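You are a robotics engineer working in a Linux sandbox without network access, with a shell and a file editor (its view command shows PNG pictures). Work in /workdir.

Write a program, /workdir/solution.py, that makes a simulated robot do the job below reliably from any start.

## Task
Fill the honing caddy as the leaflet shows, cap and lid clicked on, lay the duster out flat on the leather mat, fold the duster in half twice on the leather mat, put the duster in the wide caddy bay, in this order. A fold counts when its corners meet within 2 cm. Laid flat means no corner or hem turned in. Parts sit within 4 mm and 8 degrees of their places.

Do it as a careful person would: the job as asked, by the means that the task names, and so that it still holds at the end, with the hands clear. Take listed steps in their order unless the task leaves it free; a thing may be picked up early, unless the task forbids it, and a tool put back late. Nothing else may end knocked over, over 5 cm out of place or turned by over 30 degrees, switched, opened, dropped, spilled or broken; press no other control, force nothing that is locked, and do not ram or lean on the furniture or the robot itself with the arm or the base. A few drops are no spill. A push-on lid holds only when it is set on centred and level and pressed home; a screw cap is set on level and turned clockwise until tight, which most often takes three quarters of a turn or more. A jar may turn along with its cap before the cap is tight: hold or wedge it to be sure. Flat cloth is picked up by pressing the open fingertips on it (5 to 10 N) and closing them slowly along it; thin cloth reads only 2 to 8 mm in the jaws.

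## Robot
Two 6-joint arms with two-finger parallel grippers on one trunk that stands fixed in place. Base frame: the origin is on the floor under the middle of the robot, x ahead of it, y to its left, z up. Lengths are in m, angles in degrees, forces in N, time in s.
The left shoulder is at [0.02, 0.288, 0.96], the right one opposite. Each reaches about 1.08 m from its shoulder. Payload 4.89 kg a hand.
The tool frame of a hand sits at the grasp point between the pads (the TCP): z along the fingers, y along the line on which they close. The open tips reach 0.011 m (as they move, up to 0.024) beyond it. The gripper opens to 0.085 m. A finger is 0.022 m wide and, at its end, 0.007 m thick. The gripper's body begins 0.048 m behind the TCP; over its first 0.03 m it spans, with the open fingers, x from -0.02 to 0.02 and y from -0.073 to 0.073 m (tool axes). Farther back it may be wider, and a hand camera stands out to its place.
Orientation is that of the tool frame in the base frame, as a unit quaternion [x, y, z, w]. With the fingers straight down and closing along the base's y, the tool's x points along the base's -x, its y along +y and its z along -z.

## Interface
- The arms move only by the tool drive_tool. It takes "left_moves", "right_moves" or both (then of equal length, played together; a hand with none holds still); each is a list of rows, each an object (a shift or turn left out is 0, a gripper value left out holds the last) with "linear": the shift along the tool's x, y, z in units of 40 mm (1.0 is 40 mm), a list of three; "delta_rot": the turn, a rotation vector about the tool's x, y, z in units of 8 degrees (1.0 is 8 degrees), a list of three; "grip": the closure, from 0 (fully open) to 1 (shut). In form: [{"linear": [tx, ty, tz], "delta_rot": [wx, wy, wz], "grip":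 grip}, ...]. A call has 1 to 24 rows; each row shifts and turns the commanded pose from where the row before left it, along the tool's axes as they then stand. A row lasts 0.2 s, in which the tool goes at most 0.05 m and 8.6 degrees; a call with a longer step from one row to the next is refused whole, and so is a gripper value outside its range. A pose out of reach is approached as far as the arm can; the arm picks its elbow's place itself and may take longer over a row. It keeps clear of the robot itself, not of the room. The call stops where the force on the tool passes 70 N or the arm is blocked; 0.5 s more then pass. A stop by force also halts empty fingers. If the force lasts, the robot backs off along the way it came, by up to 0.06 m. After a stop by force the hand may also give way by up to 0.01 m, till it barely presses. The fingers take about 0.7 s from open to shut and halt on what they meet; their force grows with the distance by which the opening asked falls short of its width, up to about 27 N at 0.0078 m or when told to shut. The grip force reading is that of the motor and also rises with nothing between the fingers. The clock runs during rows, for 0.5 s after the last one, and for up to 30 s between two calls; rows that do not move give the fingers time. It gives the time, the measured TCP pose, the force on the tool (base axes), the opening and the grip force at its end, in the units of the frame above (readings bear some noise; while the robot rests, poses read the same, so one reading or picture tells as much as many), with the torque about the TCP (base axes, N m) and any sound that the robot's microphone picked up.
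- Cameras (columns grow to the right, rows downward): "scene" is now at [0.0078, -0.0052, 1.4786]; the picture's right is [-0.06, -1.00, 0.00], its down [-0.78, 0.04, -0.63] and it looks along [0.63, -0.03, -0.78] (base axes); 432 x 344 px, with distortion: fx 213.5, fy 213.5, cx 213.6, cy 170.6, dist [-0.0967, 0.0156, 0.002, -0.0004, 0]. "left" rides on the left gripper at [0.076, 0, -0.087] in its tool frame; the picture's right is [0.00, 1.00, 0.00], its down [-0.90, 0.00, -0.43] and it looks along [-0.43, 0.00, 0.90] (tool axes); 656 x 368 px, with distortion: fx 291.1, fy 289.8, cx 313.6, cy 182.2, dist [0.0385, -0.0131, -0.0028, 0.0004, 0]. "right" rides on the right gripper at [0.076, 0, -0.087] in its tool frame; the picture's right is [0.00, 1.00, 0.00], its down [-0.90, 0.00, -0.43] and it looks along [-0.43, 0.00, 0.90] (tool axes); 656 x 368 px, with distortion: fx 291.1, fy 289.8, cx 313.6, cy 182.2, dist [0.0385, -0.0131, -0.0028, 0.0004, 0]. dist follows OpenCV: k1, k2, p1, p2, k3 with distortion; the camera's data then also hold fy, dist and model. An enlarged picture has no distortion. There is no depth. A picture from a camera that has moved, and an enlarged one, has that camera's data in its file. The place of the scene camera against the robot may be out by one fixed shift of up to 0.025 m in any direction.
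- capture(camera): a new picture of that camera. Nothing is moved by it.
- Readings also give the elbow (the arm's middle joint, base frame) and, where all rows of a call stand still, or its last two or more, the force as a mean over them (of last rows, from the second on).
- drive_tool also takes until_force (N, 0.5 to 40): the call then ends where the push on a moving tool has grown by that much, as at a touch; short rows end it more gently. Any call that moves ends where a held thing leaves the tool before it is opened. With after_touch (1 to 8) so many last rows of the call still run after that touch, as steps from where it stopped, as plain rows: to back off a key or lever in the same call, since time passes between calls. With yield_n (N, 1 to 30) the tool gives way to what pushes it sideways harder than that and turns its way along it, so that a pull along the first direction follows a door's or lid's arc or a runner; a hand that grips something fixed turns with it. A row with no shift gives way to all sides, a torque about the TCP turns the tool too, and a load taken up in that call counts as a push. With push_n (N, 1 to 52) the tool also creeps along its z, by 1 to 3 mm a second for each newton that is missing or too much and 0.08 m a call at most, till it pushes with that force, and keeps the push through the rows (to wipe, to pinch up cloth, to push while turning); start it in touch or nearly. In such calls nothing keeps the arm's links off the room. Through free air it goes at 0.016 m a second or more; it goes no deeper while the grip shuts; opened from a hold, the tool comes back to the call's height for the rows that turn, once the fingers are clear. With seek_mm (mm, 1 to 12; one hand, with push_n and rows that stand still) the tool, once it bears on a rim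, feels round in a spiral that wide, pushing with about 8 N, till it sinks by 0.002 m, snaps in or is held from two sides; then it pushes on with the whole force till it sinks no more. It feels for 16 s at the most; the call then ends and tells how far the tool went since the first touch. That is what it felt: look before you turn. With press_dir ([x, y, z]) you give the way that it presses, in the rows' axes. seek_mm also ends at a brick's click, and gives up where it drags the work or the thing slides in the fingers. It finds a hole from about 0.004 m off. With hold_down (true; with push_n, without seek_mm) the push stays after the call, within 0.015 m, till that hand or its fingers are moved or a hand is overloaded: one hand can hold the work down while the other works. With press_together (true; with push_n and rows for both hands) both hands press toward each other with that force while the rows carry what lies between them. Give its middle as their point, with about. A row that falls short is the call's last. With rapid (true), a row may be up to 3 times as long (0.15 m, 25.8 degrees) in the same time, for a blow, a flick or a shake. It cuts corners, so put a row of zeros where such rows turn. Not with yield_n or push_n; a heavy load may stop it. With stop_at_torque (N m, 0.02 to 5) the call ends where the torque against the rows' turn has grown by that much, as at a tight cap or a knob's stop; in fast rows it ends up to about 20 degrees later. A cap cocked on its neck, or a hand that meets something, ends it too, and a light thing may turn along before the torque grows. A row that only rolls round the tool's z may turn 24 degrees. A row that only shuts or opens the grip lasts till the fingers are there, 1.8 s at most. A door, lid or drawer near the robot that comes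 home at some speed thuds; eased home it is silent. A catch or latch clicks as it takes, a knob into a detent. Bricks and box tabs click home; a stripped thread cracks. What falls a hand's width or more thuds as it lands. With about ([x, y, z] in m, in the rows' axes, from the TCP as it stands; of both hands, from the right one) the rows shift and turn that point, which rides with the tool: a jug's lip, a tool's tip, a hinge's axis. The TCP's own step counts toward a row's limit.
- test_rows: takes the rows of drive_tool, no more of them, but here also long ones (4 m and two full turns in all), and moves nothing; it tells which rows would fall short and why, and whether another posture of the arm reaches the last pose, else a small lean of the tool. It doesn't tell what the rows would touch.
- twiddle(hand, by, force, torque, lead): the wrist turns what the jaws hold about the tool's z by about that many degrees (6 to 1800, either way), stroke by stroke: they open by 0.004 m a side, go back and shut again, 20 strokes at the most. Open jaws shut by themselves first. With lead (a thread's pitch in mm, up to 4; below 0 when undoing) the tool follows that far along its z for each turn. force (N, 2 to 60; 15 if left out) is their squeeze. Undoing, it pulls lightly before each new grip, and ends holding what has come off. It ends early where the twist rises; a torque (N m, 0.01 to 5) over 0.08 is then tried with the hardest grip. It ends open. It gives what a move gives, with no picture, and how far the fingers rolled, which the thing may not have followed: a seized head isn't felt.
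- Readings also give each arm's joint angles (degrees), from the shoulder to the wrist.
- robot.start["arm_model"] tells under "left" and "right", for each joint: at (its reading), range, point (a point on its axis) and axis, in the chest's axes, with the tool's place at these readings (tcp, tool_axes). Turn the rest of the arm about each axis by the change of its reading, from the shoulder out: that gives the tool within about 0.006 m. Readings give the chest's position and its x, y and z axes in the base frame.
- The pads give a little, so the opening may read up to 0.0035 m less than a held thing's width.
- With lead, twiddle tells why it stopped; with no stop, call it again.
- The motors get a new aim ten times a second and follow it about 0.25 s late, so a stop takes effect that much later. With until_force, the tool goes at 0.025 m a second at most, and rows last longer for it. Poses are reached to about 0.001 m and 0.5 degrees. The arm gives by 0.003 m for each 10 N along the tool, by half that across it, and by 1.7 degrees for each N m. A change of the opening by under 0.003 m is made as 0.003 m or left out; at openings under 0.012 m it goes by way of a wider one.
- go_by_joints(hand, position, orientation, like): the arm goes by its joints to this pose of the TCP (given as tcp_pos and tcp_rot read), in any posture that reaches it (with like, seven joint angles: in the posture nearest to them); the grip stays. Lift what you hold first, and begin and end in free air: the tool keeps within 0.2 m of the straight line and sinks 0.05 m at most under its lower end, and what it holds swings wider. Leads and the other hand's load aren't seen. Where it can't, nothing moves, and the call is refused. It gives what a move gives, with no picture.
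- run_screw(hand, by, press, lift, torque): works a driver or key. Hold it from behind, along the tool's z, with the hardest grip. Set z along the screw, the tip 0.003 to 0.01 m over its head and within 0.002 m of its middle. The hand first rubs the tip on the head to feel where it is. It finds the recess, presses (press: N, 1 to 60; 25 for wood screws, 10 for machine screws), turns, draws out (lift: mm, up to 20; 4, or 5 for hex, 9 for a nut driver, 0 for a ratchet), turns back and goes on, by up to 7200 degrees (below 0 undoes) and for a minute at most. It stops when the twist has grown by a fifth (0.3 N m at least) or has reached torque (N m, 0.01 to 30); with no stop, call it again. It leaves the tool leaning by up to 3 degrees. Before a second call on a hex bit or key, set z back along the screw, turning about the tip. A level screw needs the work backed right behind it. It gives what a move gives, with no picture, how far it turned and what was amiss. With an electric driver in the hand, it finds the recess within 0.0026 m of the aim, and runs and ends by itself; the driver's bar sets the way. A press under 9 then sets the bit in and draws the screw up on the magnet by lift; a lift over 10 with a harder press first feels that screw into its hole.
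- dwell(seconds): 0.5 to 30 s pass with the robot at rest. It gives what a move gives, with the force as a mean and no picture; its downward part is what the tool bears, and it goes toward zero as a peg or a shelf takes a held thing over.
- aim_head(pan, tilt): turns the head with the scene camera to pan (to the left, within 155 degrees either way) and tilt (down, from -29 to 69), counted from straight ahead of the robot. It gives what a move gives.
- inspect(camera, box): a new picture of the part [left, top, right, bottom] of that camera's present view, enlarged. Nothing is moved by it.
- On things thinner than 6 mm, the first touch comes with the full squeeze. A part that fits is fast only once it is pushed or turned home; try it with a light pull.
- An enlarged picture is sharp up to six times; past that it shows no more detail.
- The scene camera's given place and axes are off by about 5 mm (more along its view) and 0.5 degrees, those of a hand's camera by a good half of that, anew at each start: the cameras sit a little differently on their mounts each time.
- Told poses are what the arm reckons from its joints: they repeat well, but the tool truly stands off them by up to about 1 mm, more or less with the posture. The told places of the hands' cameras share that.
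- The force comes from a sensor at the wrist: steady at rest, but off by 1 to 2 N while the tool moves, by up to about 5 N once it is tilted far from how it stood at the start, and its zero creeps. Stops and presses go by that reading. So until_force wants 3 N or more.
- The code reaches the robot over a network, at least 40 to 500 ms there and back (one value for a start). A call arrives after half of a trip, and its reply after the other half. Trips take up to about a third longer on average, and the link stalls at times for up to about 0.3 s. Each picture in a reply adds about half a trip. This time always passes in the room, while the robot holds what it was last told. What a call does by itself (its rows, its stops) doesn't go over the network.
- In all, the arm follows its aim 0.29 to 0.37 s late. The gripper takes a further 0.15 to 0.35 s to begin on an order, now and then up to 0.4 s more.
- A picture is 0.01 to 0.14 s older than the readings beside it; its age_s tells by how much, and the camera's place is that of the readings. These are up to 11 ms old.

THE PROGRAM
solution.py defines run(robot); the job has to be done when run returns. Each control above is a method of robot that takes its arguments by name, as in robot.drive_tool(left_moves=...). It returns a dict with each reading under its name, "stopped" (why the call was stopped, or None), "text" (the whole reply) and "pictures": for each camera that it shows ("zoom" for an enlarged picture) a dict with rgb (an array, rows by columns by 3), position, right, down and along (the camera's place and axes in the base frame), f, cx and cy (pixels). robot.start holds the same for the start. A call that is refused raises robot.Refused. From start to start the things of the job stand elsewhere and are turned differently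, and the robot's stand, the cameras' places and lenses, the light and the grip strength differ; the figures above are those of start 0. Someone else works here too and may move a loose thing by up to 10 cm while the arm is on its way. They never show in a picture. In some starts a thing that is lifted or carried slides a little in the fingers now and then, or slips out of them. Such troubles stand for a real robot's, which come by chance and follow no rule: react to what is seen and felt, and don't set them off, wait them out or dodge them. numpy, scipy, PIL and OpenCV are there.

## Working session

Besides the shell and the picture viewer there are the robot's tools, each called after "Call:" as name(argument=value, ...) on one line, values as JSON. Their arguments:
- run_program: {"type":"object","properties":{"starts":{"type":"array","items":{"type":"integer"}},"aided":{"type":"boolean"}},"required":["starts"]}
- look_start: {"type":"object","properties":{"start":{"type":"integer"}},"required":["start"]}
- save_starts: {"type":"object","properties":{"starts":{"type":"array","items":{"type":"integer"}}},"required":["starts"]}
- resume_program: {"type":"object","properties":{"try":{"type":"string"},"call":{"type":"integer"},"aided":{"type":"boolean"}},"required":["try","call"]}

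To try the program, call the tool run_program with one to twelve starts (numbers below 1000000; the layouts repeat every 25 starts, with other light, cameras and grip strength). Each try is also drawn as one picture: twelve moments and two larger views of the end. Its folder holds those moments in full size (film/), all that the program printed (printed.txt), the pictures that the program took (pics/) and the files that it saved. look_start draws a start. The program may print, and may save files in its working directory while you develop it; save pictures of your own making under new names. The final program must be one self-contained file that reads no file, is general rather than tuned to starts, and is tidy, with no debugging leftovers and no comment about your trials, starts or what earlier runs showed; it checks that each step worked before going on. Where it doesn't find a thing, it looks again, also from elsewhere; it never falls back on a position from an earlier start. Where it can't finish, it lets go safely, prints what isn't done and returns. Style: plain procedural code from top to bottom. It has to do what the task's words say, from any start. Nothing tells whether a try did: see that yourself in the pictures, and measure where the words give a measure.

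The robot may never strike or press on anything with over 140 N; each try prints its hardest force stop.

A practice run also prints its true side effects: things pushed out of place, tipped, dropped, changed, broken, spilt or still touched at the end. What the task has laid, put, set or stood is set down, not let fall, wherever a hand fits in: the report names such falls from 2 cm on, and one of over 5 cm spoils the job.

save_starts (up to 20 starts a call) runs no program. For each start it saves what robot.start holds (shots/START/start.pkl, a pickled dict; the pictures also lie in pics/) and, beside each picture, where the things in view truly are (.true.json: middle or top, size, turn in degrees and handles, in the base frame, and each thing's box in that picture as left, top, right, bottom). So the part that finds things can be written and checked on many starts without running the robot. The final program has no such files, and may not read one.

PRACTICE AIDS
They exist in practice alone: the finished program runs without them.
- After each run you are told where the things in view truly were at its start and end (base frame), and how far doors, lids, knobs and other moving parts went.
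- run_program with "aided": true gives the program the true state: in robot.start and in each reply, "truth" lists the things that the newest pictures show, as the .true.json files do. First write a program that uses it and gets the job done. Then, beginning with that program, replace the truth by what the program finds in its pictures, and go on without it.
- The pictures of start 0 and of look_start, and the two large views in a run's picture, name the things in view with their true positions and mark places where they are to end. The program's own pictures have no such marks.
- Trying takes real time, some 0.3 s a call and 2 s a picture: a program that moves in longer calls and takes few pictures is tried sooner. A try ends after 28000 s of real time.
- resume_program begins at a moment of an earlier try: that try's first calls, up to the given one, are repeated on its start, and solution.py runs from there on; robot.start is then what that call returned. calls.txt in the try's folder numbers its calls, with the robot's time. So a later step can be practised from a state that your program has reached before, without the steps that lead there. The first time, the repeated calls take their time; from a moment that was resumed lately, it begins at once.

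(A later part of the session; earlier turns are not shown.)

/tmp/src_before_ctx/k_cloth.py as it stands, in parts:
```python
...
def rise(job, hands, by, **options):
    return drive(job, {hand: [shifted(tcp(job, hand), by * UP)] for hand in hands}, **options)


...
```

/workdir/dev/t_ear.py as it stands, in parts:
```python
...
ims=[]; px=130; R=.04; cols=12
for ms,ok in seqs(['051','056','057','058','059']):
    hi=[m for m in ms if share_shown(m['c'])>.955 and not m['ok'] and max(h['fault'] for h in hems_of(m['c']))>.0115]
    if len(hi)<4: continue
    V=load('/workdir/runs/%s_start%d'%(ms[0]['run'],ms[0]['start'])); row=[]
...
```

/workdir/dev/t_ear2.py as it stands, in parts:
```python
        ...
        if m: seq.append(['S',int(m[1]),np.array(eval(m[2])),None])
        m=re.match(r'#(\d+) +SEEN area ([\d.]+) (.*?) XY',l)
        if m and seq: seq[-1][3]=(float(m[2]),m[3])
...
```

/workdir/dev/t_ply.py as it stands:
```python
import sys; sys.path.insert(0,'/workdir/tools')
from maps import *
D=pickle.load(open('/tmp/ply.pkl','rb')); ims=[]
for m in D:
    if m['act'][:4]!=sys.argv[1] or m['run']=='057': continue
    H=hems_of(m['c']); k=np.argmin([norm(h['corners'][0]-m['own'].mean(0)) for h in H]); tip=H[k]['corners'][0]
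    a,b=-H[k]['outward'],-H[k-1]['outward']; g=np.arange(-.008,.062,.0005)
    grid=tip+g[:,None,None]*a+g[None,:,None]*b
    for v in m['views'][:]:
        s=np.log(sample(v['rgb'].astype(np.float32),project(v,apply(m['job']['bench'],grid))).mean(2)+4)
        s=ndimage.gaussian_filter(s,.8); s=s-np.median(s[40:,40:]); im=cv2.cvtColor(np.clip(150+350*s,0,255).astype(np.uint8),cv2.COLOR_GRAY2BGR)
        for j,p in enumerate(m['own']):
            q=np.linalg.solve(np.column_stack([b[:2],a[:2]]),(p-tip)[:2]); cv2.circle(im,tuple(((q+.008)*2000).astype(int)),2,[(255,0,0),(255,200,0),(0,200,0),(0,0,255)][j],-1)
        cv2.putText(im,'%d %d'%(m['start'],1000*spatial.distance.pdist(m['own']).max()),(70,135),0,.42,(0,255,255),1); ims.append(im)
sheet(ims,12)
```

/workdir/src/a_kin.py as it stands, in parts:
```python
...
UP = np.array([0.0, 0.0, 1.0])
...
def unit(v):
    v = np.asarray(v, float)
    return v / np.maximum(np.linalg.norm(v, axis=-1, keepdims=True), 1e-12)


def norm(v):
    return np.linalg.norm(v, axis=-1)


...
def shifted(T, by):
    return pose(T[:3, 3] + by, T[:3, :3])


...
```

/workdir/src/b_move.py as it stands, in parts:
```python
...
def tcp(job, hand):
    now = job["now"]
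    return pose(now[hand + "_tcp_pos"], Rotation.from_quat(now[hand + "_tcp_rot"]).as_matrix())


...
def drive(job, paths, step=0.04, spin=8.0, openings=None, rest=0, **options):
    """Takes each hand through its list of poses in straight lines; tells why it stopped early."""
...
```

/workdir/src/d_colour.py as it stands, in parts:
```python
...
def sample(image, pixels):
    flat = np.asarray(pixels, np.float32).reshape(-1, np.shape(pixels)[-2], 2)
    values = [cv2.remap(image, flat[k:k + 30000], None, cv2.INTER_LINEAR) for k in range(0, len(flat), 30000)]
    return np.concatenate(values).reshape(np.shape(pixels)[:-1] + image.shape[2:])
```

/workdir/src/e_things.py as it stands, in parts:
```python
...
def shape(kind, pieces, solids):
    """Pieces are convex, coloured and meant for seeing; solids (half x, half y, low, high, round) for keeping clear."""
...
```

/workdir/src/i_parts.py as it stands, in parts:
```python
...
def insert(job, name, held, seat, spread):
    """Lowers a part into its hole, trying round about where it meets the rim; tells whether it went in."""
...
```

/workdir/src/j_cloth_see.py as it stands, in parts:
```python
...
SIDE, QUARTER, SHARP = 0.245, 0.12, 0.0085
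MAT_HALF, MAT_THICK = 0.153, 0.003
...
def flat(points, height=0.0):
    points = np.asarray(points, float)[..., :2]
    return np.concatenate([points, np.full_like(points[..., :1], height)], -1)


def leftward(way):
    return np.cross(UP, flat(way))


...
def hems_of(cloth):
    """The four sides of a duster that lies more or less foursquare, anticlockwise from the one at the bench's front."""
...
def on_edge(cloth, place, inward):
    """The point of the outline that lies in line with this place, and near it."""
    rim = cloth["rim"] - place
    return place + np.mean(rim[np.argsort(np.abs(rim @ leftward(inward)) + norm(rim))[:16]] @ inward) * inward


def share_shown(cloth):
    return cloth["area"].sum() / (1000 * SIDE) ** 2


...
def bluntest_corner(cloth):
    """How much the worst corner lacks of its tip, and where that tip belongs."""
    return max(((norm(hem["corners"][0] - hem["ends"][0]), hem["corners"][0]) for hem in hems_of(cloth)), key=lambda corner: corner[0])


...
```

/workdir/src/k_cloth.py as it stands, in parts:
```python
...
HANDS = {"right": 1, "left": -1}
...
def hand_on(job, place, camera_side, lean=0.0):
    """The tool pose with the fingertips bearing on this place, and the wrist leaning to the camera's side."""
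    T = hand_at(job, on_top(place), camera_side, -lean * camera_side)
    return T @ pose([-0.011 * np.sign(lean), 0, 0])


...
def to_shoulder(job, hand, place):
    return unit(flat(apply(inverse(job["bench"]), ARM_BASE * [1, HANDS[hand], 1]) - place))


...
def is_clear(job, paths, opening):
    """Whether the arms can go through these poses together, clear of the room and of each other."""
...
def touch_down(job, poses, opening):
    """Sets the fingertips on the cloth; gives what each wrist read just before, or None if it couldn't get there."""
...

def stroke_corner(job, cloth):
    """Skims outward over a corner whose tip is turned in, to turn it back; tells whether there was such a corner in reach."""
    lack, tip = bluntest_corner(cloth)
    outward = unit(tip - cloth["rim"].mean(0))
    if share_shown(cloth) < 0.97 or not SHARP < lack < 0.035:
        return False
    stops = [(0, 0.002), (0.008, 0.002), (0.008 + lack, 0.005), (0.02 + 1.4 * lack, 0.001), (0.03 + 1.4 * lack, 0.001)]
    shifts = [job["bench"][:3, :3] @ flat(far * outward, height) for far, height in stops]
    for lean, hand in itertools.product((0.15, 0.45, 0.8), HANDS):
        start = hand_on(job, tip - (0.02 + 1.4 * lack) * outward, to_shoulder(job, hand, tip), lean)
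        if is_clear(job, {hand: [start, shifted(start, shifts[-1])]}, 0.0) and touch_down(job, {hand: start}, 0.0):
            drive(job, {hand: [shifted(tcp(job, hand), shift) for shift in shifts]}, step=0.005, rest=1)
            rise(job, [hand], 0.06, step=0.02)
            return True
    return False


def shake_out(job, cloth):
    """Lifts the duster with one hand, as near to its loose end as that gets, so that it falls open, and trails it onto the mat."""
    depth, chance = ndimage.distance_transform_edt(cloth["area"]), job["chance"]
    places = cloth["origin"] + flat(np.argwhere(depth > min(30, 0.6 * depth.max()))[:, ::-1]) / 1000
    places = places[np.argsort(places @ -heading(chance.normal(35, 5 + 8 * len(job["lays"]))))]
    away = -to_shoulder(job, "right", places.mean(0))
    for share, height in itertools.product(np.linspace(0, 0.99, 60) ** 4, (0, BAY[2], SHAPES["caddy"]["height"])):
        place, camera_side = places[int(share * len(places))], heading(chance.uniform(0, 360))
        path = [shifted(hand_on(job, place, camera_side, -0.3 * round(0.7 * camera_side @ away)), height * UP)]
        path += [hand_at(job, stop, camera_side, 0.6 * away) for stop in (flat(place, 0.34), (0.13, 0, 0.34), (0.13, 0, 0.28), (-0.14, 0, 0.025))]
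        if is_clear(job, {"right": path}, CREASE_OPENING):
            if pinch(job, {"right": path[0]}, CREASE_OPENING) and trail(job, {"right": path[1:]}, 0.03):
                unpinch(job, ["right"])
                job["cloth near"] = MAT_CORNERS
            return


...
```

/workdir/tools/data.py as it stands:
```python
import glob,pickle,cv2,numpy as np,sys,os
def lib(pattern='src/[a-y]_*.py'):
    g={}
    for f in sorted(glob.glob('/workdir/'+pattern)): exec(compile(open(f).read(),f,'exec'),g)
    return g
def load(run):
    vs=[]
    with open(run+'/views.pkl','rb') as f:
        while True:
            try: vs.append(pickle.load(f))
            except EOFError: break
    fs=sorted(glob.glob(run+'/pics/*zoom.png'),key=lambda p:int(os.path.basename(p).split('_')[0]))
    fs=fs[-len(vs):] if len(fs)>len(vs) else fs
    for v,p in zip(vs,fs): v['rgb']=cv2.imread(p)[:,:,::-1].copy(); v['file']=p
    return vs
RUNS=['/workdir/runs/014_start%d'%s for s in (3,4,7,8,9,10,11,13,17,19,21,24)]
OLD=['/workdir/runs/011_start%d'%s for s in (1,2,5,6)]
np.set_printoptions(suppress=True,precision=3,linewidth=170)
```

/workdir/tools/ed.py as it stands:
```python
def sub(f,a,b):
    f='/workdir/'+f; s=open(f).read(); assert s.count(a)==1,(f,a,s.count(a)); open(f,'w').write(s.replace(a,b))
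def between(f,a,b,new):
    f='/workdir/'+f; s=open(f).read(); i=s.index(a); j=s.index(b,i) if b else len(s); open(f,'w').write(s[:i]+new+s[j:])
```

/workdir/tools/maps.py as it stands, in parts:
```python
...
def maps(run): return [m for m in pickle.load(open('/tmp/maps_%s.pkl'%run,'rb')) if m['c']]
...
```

View /workdir/pics/m1.png

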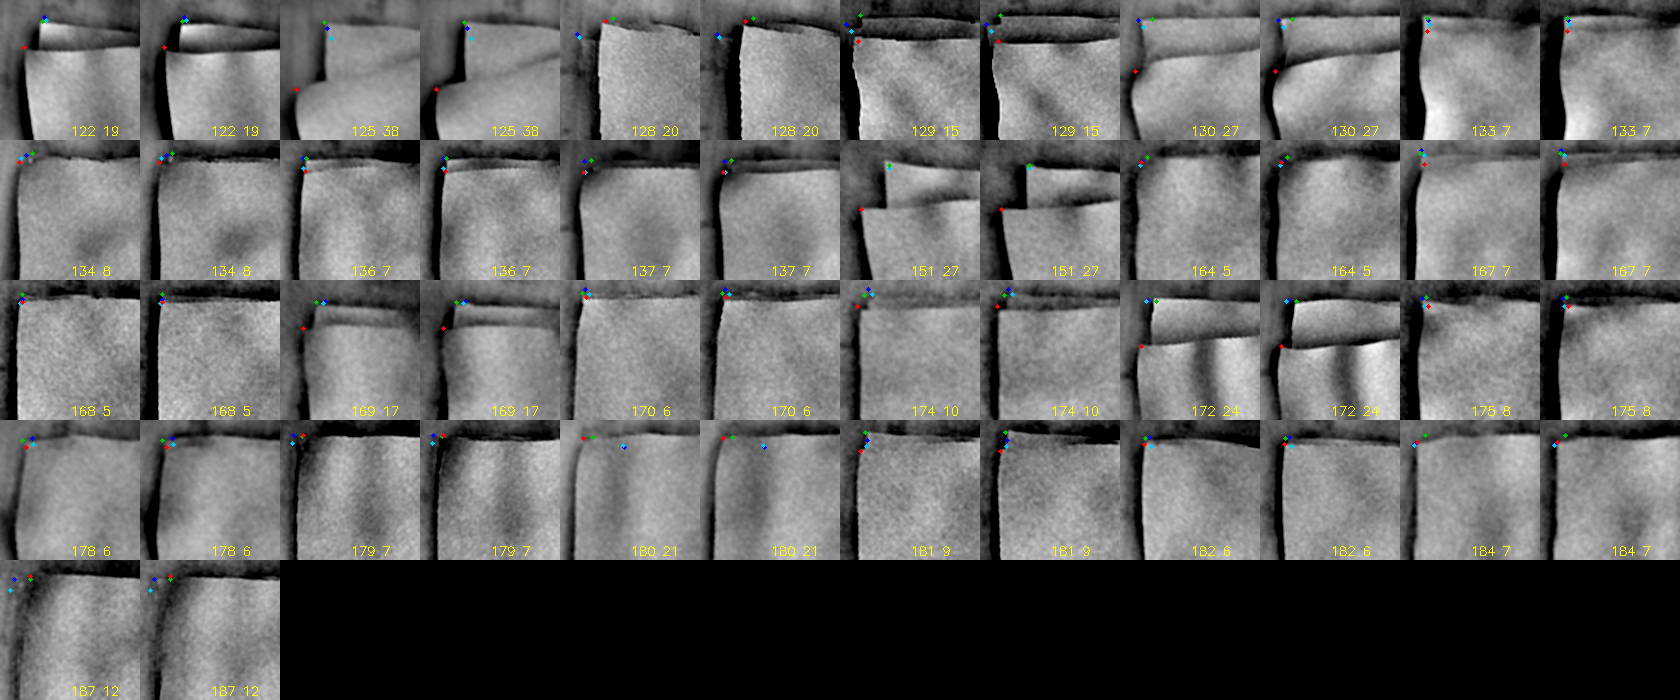

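```bash
cd /workdir && cat > dev/t_ply2.py <<'EOF'
import sys; sys.path.insert(0,'/workdir/tools')
from maps import *
D=pickle.load(open('/tmp/ply.pkl','rb'))
def lag(cloth,k):
    H=hems_of(cloth); hem,side=H[k],H[k-1]
    back,along=-hem['outward'],leftward(hem['outward'])
    fars,depths,slants=np.arange(.012,.045,.001),np.arange(0,.042,.001),np.linspace(-.35,.1,10)
    tip=on_edge(cloth,hem['corners'][0]+.018*along,back)-.018*along
    grid=tip+fars[:,None]*along+(depths[:,None,None]+slants[:,None]*(fars-.012))[...,None]*back
    at=1000*(grid-cloth['origin'])[...,:2]
    sh=cloth['shade'].mean(0)
    def slope(s): return sum(back[i]*ndimage.gaussian_filter(sh,s,order=o) for i,o in ((0,(0,1)),(1,(1,0))))
    st=(slope(.8)-slope(3))*ndimage.binary_erosion(cloth['area'],iterations=5)
    sc=sample(st.astype(np.float32),at.reshape(len(depths),-1,2)).reshape(at.shape[:3]).mean(2)
    i,j=np.unravel_index(sc.argmax(),sc.shape)
    return depths[i]-.012*slants[j],sc[i,j],slants[j],back,along,tip
for act in ('fold','stow'):
  R=[]
  for m in D:
    if m['act'][:4]!=act or (m['run']=='057' and act=='stow'): continue
    H=hems_of(m['c']); k=np.argmin([norm(h['corners'][0]-m['own'].mean(0)) for h in H])
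    d,s,sl,back,along,tip=lag(m['c'],k); t=(m['own']-tip)@back; u=(m['own']-tip)@along
    R.append((1000*(t[3]-t[:3].min()),'%d k%d true lag %4.0f (side %3.0f) seen %3.0f score %3.0f slant %.2f  spread %d'%(m['start'],k,1000*(t[3]-t[:3].min()),1000*(u[3]-u[t[:3].argmin()]),1000*d,1000*s,sl,1000*spatial.distance.pdist(m['own']).max())))
  print(act); [print(r[1]) for r in sorted(R)]
EOF
python3 dev/t_ply2.py; python3 dev/t_ply.py fold
```

```text
fold
168 k2 true lag    4 (side  -3) seen  19 score   8 slant 0.00  spread 8
180 k2 true lag    5 (side  -4) seen   6 score   9 slant -0.05  spread 7
122 k2 true lag    5 (side  -6) seen   4 score  43 slant 0.05  spread 10
128 k2 true lag    5 (side  -5) seen   6 score   6 slant -0.05  spread 14
133 k2 true lag    6 (side  -0) seen  15 score   7 slant 0.10  spread 10
126 k2 true lag    6 (side   1) seen  16 score   3 slant -0.05  spread 37
133 k2 true lag    6 (side  -2) seen  10 score  17 slant 0.00  spread 8
172 k2 true lag    6 (side   2) seen   6 score  93 slant -0.05  spread 10
182 k2 true lag    7 (side  -4) seen  16 score   5 slant 0.00  spread 9
178 k2 true lag    7 (side  -3) seen  20 score   4 slant 0.00  spread 7
170 k2 true lag    7 (side   0) seen   6 score  15 slant -0.10  spread 8
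136 k2 true lag    8 (side   2) seen   6 score  16 slant -0.05  spread 10
164 k2 true lag    8 (side  -1) seen   5 score  39 slant 0.10  spread 10
127 k2 true lag    8 (side   3) seen  15 score   3 slant -0.05  spread 18
167 k2 true lag    9 (side  -1) seen   8 score   6 slant 0.10  spread 9
132 k2 true lag    9 (side  -6) seen  16 score 159 slant -0.20  spread 15
125 k2 true lag   10 (side  -3) seen   7 score  32 slant 0.00  spread 17
123 k2 true lag   10 (side  -7) seen  13 score 159 slant -0.10  spread 12
174 k2 true lag   10 (side  -7) seen   9 score  35 slant -0.05  spread 12
122 k2 true lag   11 (side  -9) seen   9 score 129 slant 0.00  spread 14
175 k2 true lag   11 (side  -3) seen   6 score  33 slant 0.05  spread 14
130 k2 true lag   11 (side  -2) seen  16 score  45 slant -0.25  spread 16
187 k2 true lag   12 (side  -7) seen  10 score 153 slant 0.00  spread 13
129 k2 true lag   12 (side  -4) seen   6 score  29 slant 0.00  spread 12
131 k2 true lag   12 (side -14) seen   9 score  41 slant -0.05  spread 19
169 k2 true lag   13 (side -12) seen   5 score  55 slant 0.10  spread 18
179 k2 true lag   13 (side  -5) seen  12 score 160 slant -0.10  spread 15
130 k2 true lag   14 (side  -7) seen   6 score  64 slant 0.10  spread 15
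128 k2 true lag   14 (side  -7) seen  13 score  31 slant -0.10  spread 16
125 k2 true lag   15 (side  -0) seen  23 score  16 slant -0.35  spread 16
181 k2 true lag   15 (side  -8) seen  14 score  67 slant -0.15  spread 17
151 k2 true lag   15 (side -10) seen  20 score  79 slant -0.20  spread 18
129 k2 true lag   16 (side  -8) seen  15 score 117 slant -0.20  spread 20
137 k2 true lag   16 (side -14) seen  13 score 176 slant -0.15  spread 21
134 k2 true lag   16 (side -16) seen   8 score 105 slant -0.05  spread 23
184 k2 true lag   17 (side -14) seen   8 score  13 slant -0.05  spread 22
185 k2 true lag   27 (side -16) seen  20 score  20 slant -0.25  spread 32
stow
187 k3 true lag   -1 (side   8) seen  28 score   5 slant 0.05  spread 12
179 k3 true lag   -0 (side   5) seen  40 score   4 slant -0.05  spread 7
180 k3 true lag    0 (side  -4) seen  31 score   5 slant -0.25  spread 21
128 k3 true lag    2 (side  -4) seen   4 score  15 slant -0.05  spread 20
164 k3 true lag    2 (side  -3) seen  23 score   5 slant -0.30  spread 5
184 k3 true lag    3 (side  -4) seen  41 score   4 slant 0.00  spread 7
182 k3 true lag    3 (side  -2) seen  15 score   6 slant -0.05  spread 6
168 k3 true lag    4 (side   0) seen  11 score   6 slant 0.05  spread 5
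170 k3 true lag    4 (side   1) seen  25 score   6 slant 0.00  spread 6
175 k3 true lag    4 (side   1) seen   5 score  33 slant 0.00  spread 8
134 k3 true lag    5 (side  -7) seen  11 score   6 slant 0.05  spread 8
178 k3 true lag    5 (side  -3) seen   4 score   8 slant 0.10  spread 6
137 k3 true lag    6 (side  -4) seen   9 score  35 slant -0.10  spread 7
133 k3 true lag    6 (side  -0) seen   9 score  18 slant 0.00  spread 7
136 k3 true lag    7 (side   1) seen   8 score  46 slant -0.10  spread 7
167 k3 true lag    7 (side   1) seen   5 score  17 slant 0.00  spread 7
174 k3 true lag    8 (side  -5) seen   9 score  50 slant -0.05  spread 10
181 k3 true lag    9 (side  -3) seen  10 score  10 slant -0.10  spread 9
129 k3 true lag   13 (side  -1) seen  14 score  75 slant 0.00  spread 15
169 k3 true lag   14 (side -11) seen  13 score  58 slant -0.10  spread 17
122 k3 true lag   16 (side -10) seen  18 score  76 slant -0.15  spread 19
172 k3 true lag   23 (side  -3) seen  26 score  53 slant -0.10  spread 24
151 k3 true lag   24 (side -14) seen  26 score  31 slant -0.25  spread 27
130 k3 true lag   26 (side  -8) seen  25 score  70 slant -0.15  spread 27
125 k3 true lag   35 (side -14) seen  33 score   7 slant -0.25  spread 38
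```

View /workdir/pics/m1.png

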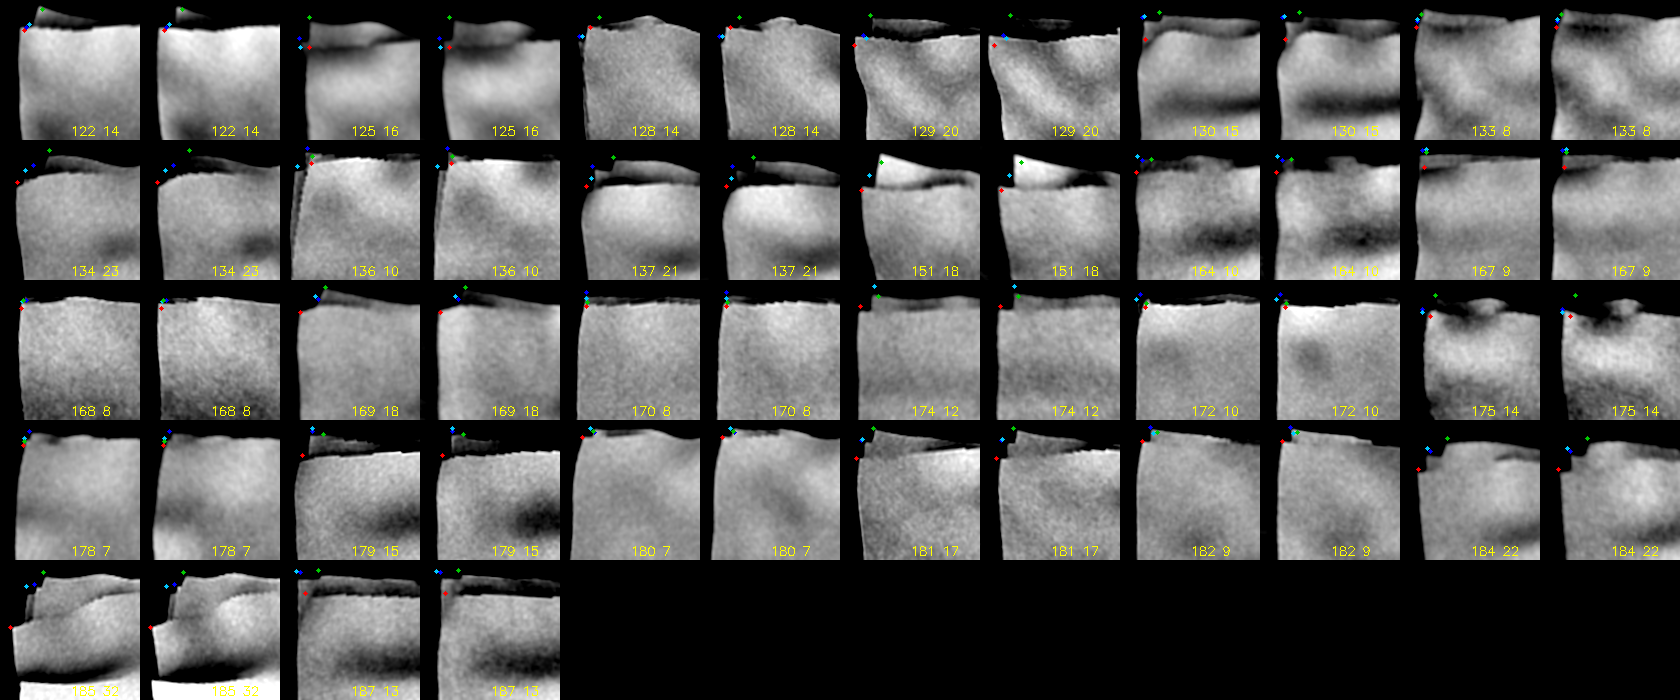

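```bash
cd /workdir && cat > dev/t_ply3.py <<'EOF'
import sys; sys.path.insert(0,'/workdir/tools')
from maps import *
D=pickle.load(open('/tmp/ply.pkl','rb'))
F=[m for m in D if m['act'][:4]=='fold' and m['start']!=126]; X=np.array([m['own'][:,:2]-m['own'][1,:2] for m in F])*1000  # second,bottom,inner,top
print(X.mean(0),X.std(0))
# regress on fold 1
A=[]
for m in F:
    M=maps(m['run']); i=[k for k,x in enumerate(M) if x['start']==m['start'] and x['n']==m['n']][0]
    j=max(k for k in range(i) if M[k]['act'][:6]=='fold_o'); o=[np.argmax(M[j-1]['own'][:,:2]@w) for w in ((1,1),(-1,1),(1,-1),(-1,-1))]; c=M[j]['own'][o]*1000
    A.append([*(c[2]-c[3])[:2],1])
A=np.array(A); print('F1 near diff',A.mean(0),A.std(0)); print(np.linalg.lstsq(A,np.hstack([X[:,2]-X[:,3],X[:,2],X[:,3]]),rcond=None)[0])
for s in (0,2,3,4,5):
    best=[]
    for du in range(-6,5):
        for dv in range(-3,9):
            Y=X+np.array([[-s,s],[0,0],[s+du,-s+dv],[du,dv]]); sp=np.array([spatial.distance.pdist(y).max() for y in Y]); best.append((np.mean(sp**4)**.25,du,dv,np.sort(sp)[-8:].round().tolist()))
    print(s,min(best))
EOF
python3 dev/t_ply3.py
```

```text
[[-0.727  1.199]
 [ 0.     0.   ]
 [-4.478  3.536]
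 [ 1.945 -5.833]] [[2.541 2.655]
 [0.    0.   ]
 [4.744 5.636]
 [4.733 5.394]]
F1 near diff [-1.257 -0.118  1.   ] [1.908 3.58  0.   ]
[[ 0.349  0.377 -0.192 -0.014 -0.542 -0.39 ]
 [ 0.883 -0.993  0.269 -0.282 -0.614  0.712]
 [-5.879  9.725 -4.688  3.485  1.192 -6.24 ]]
0 (np.float64(16.927132867568606), 1, 0, [18.0, 18.0, 18.0, 19.0, 21.0, 22.0, 23.0, 32.0])
2 (np.float64(15.299722192907735), -1, 2, [16.0, 16.0, 16.0, 18.0, 18.0, 19.0, 20.0, 29.0])
3 (np.float64(14.673040522715922), -3, 3, [16.0, 16.0, 16.0, 17.0, 18.0, 18.0, 19.0, 28.0])
4 (np.float64(14.235953217794043), -4, 4, [16.0, 16.0, 16.0, 16.0, 16.0, 17.0, 18.0, 27.0])
5 (np.float64(14.061634268194462), -5, 5, [16.0, 16.0, 16.0, 16.0, 17.0, 17.0, 18.0, 25.0])
```

```bash
cd /workdir && cat > dev/t_ply4.py <<'EOF'
import sys; sys.path.insert(0,'/workdir/tools')
from maps import *
D=pickle.load(open('/tmp/ply.pkl','rb')); R=[]
def notch(cloth,k):
    H=hems_of(cloth); o,s=H[k]['outward'],H[k-1]['outward']; rim=cloth['rim']; rim=rim[norm(rim-H[k]['corners'][0])<.04]
    return (rim[np.argmax(rim@(o+.4*s))]-rim[np.argmax(rim@(s+.3*o))])@np.array([o,s]).T
for m in D:
    if m['act'][:4]!='fold' or m['start']==126: continue
    M=maps(m['run']); i=[k for k,x in enumerate(M) if x['start']==m['start'] and x['n']==m['n']][0]
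    j=max(k for k in range(i) if M[k]['act'][:6]=='fold_o'); o=[np.argmax(M[j-1]['own'][:,:2]@w) for w in ((1,1),(-1,1),(1,-1),(-1,-1))]; c=M[j]['own'][o]*1000
    a,b,cc,d=(h['ends'][0] for h in hems_of(M[j-1]['c'])); A,B,C,Dd=(h['corners'][0] for h in hems_of(M[j-1]['c'])); X=m['own']*1000
    R.append([m['start'],1000*(norm(a-cc)-norm(b-d)),1000*(norm(A-C)-norm(B-Dd)),(c[0]-c[1])[1],(c[2]-c[3])[1],*(X[2]-X[3])[:2],spatial.distance.pdist(X).max(),*1000*notch(m['c'],2)])
R=np.array(R); print('start shear shear2 far near du dv spread notch'); print(R[np.argsort(R[:,7])].round().astype(int)); print(np.corrcoef(R[:,1:8].T).round(2))
for m in D:
    if m['act'][:4]=='stow' and m['run']!='057': print(m['start'],int(1000*spatial.distance.pdist(m['own']).max()),(1000*notch(m['c'],3)).round(),end='; ')
EOF
python3 dev/t_ply4.py
```

```text
start shear shear2 far near du dv spread notch
[[180   3   1  -1   4  -5   4   7  10  -7]
 [178   3   5   5   4  -1   2   8   7  -5]
 [170   1   5   4   4  -1   2   8   4  -3]
 [133   5  -2   1   4  -2   6   8   2  -1]
 [168   2  -4   1  -1  -1   4   9   6  -5]
 [182   6   2   2   0  -8   5   9   7  -7]
 [167   5   1   1   0  -1   8  10   3  -3]
 [172   5   2   4   4  -1   2  10   5  -4]
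 [164  -1   0  -3  -1  -8   6  10   3  -3]
 [136   1   9   8   4  -1   4  10  11  -6]
 [122   2  -2   0   3  -6   5  11   8  -8]
 [133   6  -1   4   4   0   6  11   1  -1]
 [123  -4  -6  -5  -4  -7  10  13   5  -7]
 [129  -3  -5   0  -5  -3  11  13   2  -2]
 [174  -1  -8   1   1  -8   6  13  10  -9]
 [187   3   6  -1  -1  -7  11  13   2  -1]
 [122   6  -5   0   3  -9  11  14  15 -12]
 [128   3   5   4   1  -5   5  14   9  -5]
 [175   1  -5   3  -1  -4  11  14   7  -9]
 [179   0  -1  -2  -3 -11  11  15   1  -1]
 [130  -4  -5  -2  -8  -8  13  16   3  -4]
 [132   1  -9   9  -2  -7   8  16   6  -7]
 [128  -1   2   6  -1  -1   6  16  17 -13]
 [130   2   2   1   4  -4  11  16  11 -12]
 [125  -2  -6   6  -4  -2  15  16  13  -9]
 [181  -4  -8  -2  -4  -9  15  18  17 -11]
 [125   3   8   4   4  -4   9  18  10  -8]
 [169  -3  -6  -4  -6 -12  13  18  13 -14]
 [151  -2 -13  -1  -1 -11  14  18  19 -11]
 [127   0  -2   1   6   0   1  19   5  -3]
 [131  -2  -3  -3  -1 -13  13  19  24 -17]
 [129   2  -7   1   2  -9  15  21  12 -13]
 [137   2   2  -1  -2 -15  15  21  28 -19]
 [184   0   2  -4  -4 -16  16  22  19 -20]
 [134   0   6  -1  -3 -17  16  23  21 -21]
 [185   3   7  -1  -6 -16  28  32  26 -17]]
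[[ 1.    0.48  0.37  0.62  0.26 -0.31 -0.27]
 [ 0.48  1.    0.23  0.3   0.11 -0.15 -0.02]
 [ 0.37  0.23  1.    0.45  0.63 -0.45 -0.29]
 [ 0.62  0.3   0.45  1.    0.57 -0.72 -0.48]
 [ 0.26  0.11  0.63  0.57  1.   -0.75 -0.7 ]
 [-0.31 -0.15 -0.45 -0.72 -0.75  1.    0.84]
 [-0.27 -0.02 -0.29 -0.48 -0.7   0.84  1.  ]]
122 19 [ 18. -13.]; 125 38 [ 38. -19.]; 128 20 [ 10. -12.]; 129 15 [ 6. -8.]; 130 27 [ 1. -1.]; 133 7 [ 3. -3.]; 134 8 [ 9. -6.]; 136 7 [ 4. -3.]; 137 7 [17. -8.]; 151 27 [ 26. -17.]; 164 5 [ 8. -6.]; 167 7 [ 1. -1.]; 168 5 [ 6. -4.]; 169 17 [17. -9.]; 170 6 [ 1. -1.]; 174 10 [ 9. -8.]; 172 24 [25. -9.]; 175 8 [ 3. -3.]; 178 6 [ 2. -2.]; 179 7 [ 1. -1.]; 180 21 [ 5. -3.]; 181 9 [10. -6.]; 182 6 [ 5. -3.]; 184 7 [ 3. -5.]; 187 12 [ 7. -3.]; 
```

```bash
cd /workdir && python3 - <<'EOF'
import sys; sys.path.insert(0,'tools')
from ed import sub
s=open('src/k_cloth.py').read()
a=s.index('def stroke_corner'); b=s.index('def shake_out')
s=s[:a]+'''def stroke(job, start, way, stops):
    """Touches the cloth with one hand and skims this way through stops: how far, how high; tells whether that was in reach."""
    shifts = [job["bench"][:3, :3] @ flat(far * way, height) for far, height in stops]
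    for lean, hand in itertools.product((0.15, 0.45, 0.8), HANDS):
        T = shifted(hand_on(job, start, to_shoulder(job, hand, start), lean), (start[2] - MAT_THICK) * 0.6 * UP)
        if is_clear(job, {hand: [T, shifted(T, shifts[-1])]}, 0.0) and touch_down(job, {hand: T}, 0.0):
            drive(job, {hand: [shifted(tcp(job, hand), shift) for shift in shifts]}, step=0.005, rest=1)
            rise(job, [hand], 0.06, step=0.02)
            return True
    return False


def turn_out(job, cloth):
    """Skims outward over a corner whose tip is turned in; tells whether there was one."""
    lack, tip = bluntest_corner(cloth)
    outward, far = unit(tip - cloth["rim"].mean(0)), 0.02 + 1.4 * lack
    stops = [(0, 0.002), (0.008, 0.002), (0.008 + lack, 0.005), (far, 0.001), (far + 0.01, 0.001)]
    return share_shown(cloth) > 0.97 and SHARP < lack < 0.035 and stroke(job, tip - far * outward, outward, stops)


'''+s[b:]
s=s.replace('stroke_corner(job, cloth)','turn_out(job, cloth)')
open('src/k_cloth.py','w').write(s)
EOF
sed -i "s/seqs(\['051','056','057','058','059'\])/seqs(sys.argv[1:])/; s/if len(hi)<4: continue/if not any(bluntest_corner(m['c'])[0]>SHARP for m in hi): continue/; s/and not m\['ok'\] and max(h\['fault'\] for h in hems_of(m\['c'\]))>.0115//" dev/t_ear.py; python3 dev/t_ear.py 063; for s in 173 175 178 182 187; do echo $s; grep -E 'SEEN|DRAW|stroke_corner True|STAGE' runs/063_start$s/log.txt | sed '/STAGE/q' | cut -d' ' -f2- | sed 's/SEEN area//; s/ 3D.*//' | tr '\n' ' ' | sed -E 's/(DRAW \S+|corner True) /\1\n/g' | tail -n +2; echo; done; grep -n "def obstacles" -A22 src/e_things.py
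```

```text
173
 1.00 245/10 240/10 245/6 247/5 XY [235 239 246 246 345 338] < stroke_corner True
  1.01 248/15 247/11 243/6 242/5 XY [233 234 242 244 344 330] DRAW -u70
 1.02 245/7 245/6 247/5 246/5 XY [242 242 247 247 346 344] DRAW -v49
 1.02 246/14 246/10 244/4 248/2 XY [234 236 247 246 348 332] DRAW +v43
 1.00 243/8 244/6 244/6 245/4 XY [243 240 247 245 348 342] DRAW -v58
 1.02 247/15 246/10 241/5 250/2 XY [231 237 247 242 346 330] < stroke_corner True
  1.02 247/17 247/10 241/5 250/2 XY [232 236 247 242 346 330] DRAW +v48
 1.02 246/6 243/6 247/4 246/7 XY [240 243 247 246 348 343] DRAW +u9
 1.02 247/10 248/8 246/5 245/5 XY [243 242 247 245 347 343] DRAW -v50
 1.03 248/13 245/10 246/4 249/3 XY [233 236 248 246 347 334]  0.92 207/9 246/7 230/16 251/21 XY [241 224 217 236 328 320] 
175
 0.94 226/8 238/21 237/14 241/12 XY [225 225 234 247 336 321] DRAW -u39
 1.01 244/3 240/6 249/14 248/10 XY [235 230 239 244 342 328] < stroke_corner True
  1.01 243/2 240/8 249/15 248/10 XY [234 230 239 244 342 327] DRAW +u36
 1.02 246/4 247/4 245/5 245/4 XY [243 246 244 246 349 343] DRAW S297:6
 0.99 243/5 246/3 238/17 241/9 XY [232 234 245 244 339 335] DRAW -v52
 1.01 245/4 245/4 245/4 242/4 XY [244 246 247 245 346 349] DRAW +v48
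 1.03 243/2 248/3 248/5 248/4 XY [244 247 248 245 347 348] STAGE laid flat 
178
 0.97 222/10 244/5 238/6 246/23 XY [236 243 242 244 341 341] DRAW +u54
 1.01 245/6 247/5 243/6 244/6 XY [236 244 245 246 345 341] DRAW -u45
 1.02 247/6 242/4 247/15 246/8 XY [230 232 242 243 344 325] < stroke_corner True
  1.02 247/5 242/4 247/15 247/9 XY [230 232 242 243 344 325] DRAW -v60
 1.02 249/5 247/6 242/6 245/8 XY [241 240 243 245 344 341] DRAW +v54
 1.03 245/5 248/3 247/6 248/6 XY [243 246 243 244 347 343] STAGE laid flat 
182
 0.99 244/7 239/3 245/20 243/20 XY [216 219 240 240 340 305] < stroke_corner True
  0.98 243/6 239/3 244/22 245/22 XY [216 216 240 240 339 304] DRAW +u69
 1.00 244/3 246/8 244/14 239/12 XY [219 240 243 244 343 324] DRAW -v48
 1.00 248/5 248/8 239/8 243/8 XY [240 237 246 243 343 340] DRAW +v65
 1.02 246/5 249/4 247/4 243/5 XY [240 244 247 241 346 342] STAGE laid flat 
187
 1.00 228/4 246/2 254/6 246/11 XY [228 246 247 247 349 336] < stroke_corner True
  1.00 227/4 247/3 255/7 246/12 XY [228 246 247 247 349 336] DRAW -u59
 0.99 220/9 246/2 254/5 249/30 XY [245 239 248 247 349 342] DRAW +u57
 0.98 238/4 244/4 234/6 246/6 XY [241 246 233 243 348 332] DRAW -u33
 1.02 245/5 239/4 250/3 247/5 XY [239 249 246 242 348 342] DRAW S302:7
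 1.02 246/5 244/4 247/3 248/4 XY [243 246 245 244 345 347] STAGE laid flat 
87:def obstacles(job, ignore=()):
88-    room = [block(job["bench"], low, high) for low, high in FURNITURE]
89-    return stack_solids(room + things_as_solids(job, ignore) + ([] if "duster" in ignore else job["heap"]))
90-
91-
92-def within(T, box, points, spare=0.0):
93-    q = apply(inverse(T), points)[..., :2]
94-    return np.all((q > np.array(box[0][:2]) - spare) & (q < np.array(box[1][:2]) + spare), axis=-1)
95-
96-
97-def resting(name, axes, spot):
98-    """The pose of a thing with these axes that lies on the spot with its middle above it."""
99-    middle, low = axes @ SHAPES[name]["middle"], (SHAPES[name]["hull"] @ axes[2]).min()
100-    return pose(np.array(spot) - [middle[0], middle[1], low], axes)
101-
102-
103-def ways_to_lie(name):
104-    """The ways a thing can lie on a level top, the usual one first."""
105-    upright, over, side, end = np.eye(3), turn([1, 0, 0], 180), turn([1, 0, 0], 90), turn([0, 1, 0], 90)
106-    return {"bench stone": [upright, side, end], "slip stone": [side, upright], "brush": [side, upright],
107-            "bottle": [upright, side], "pot": [upright, side], "cap": [upright, side],
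108-            }.get(SHAPES[name]["kind"], [upright])
```

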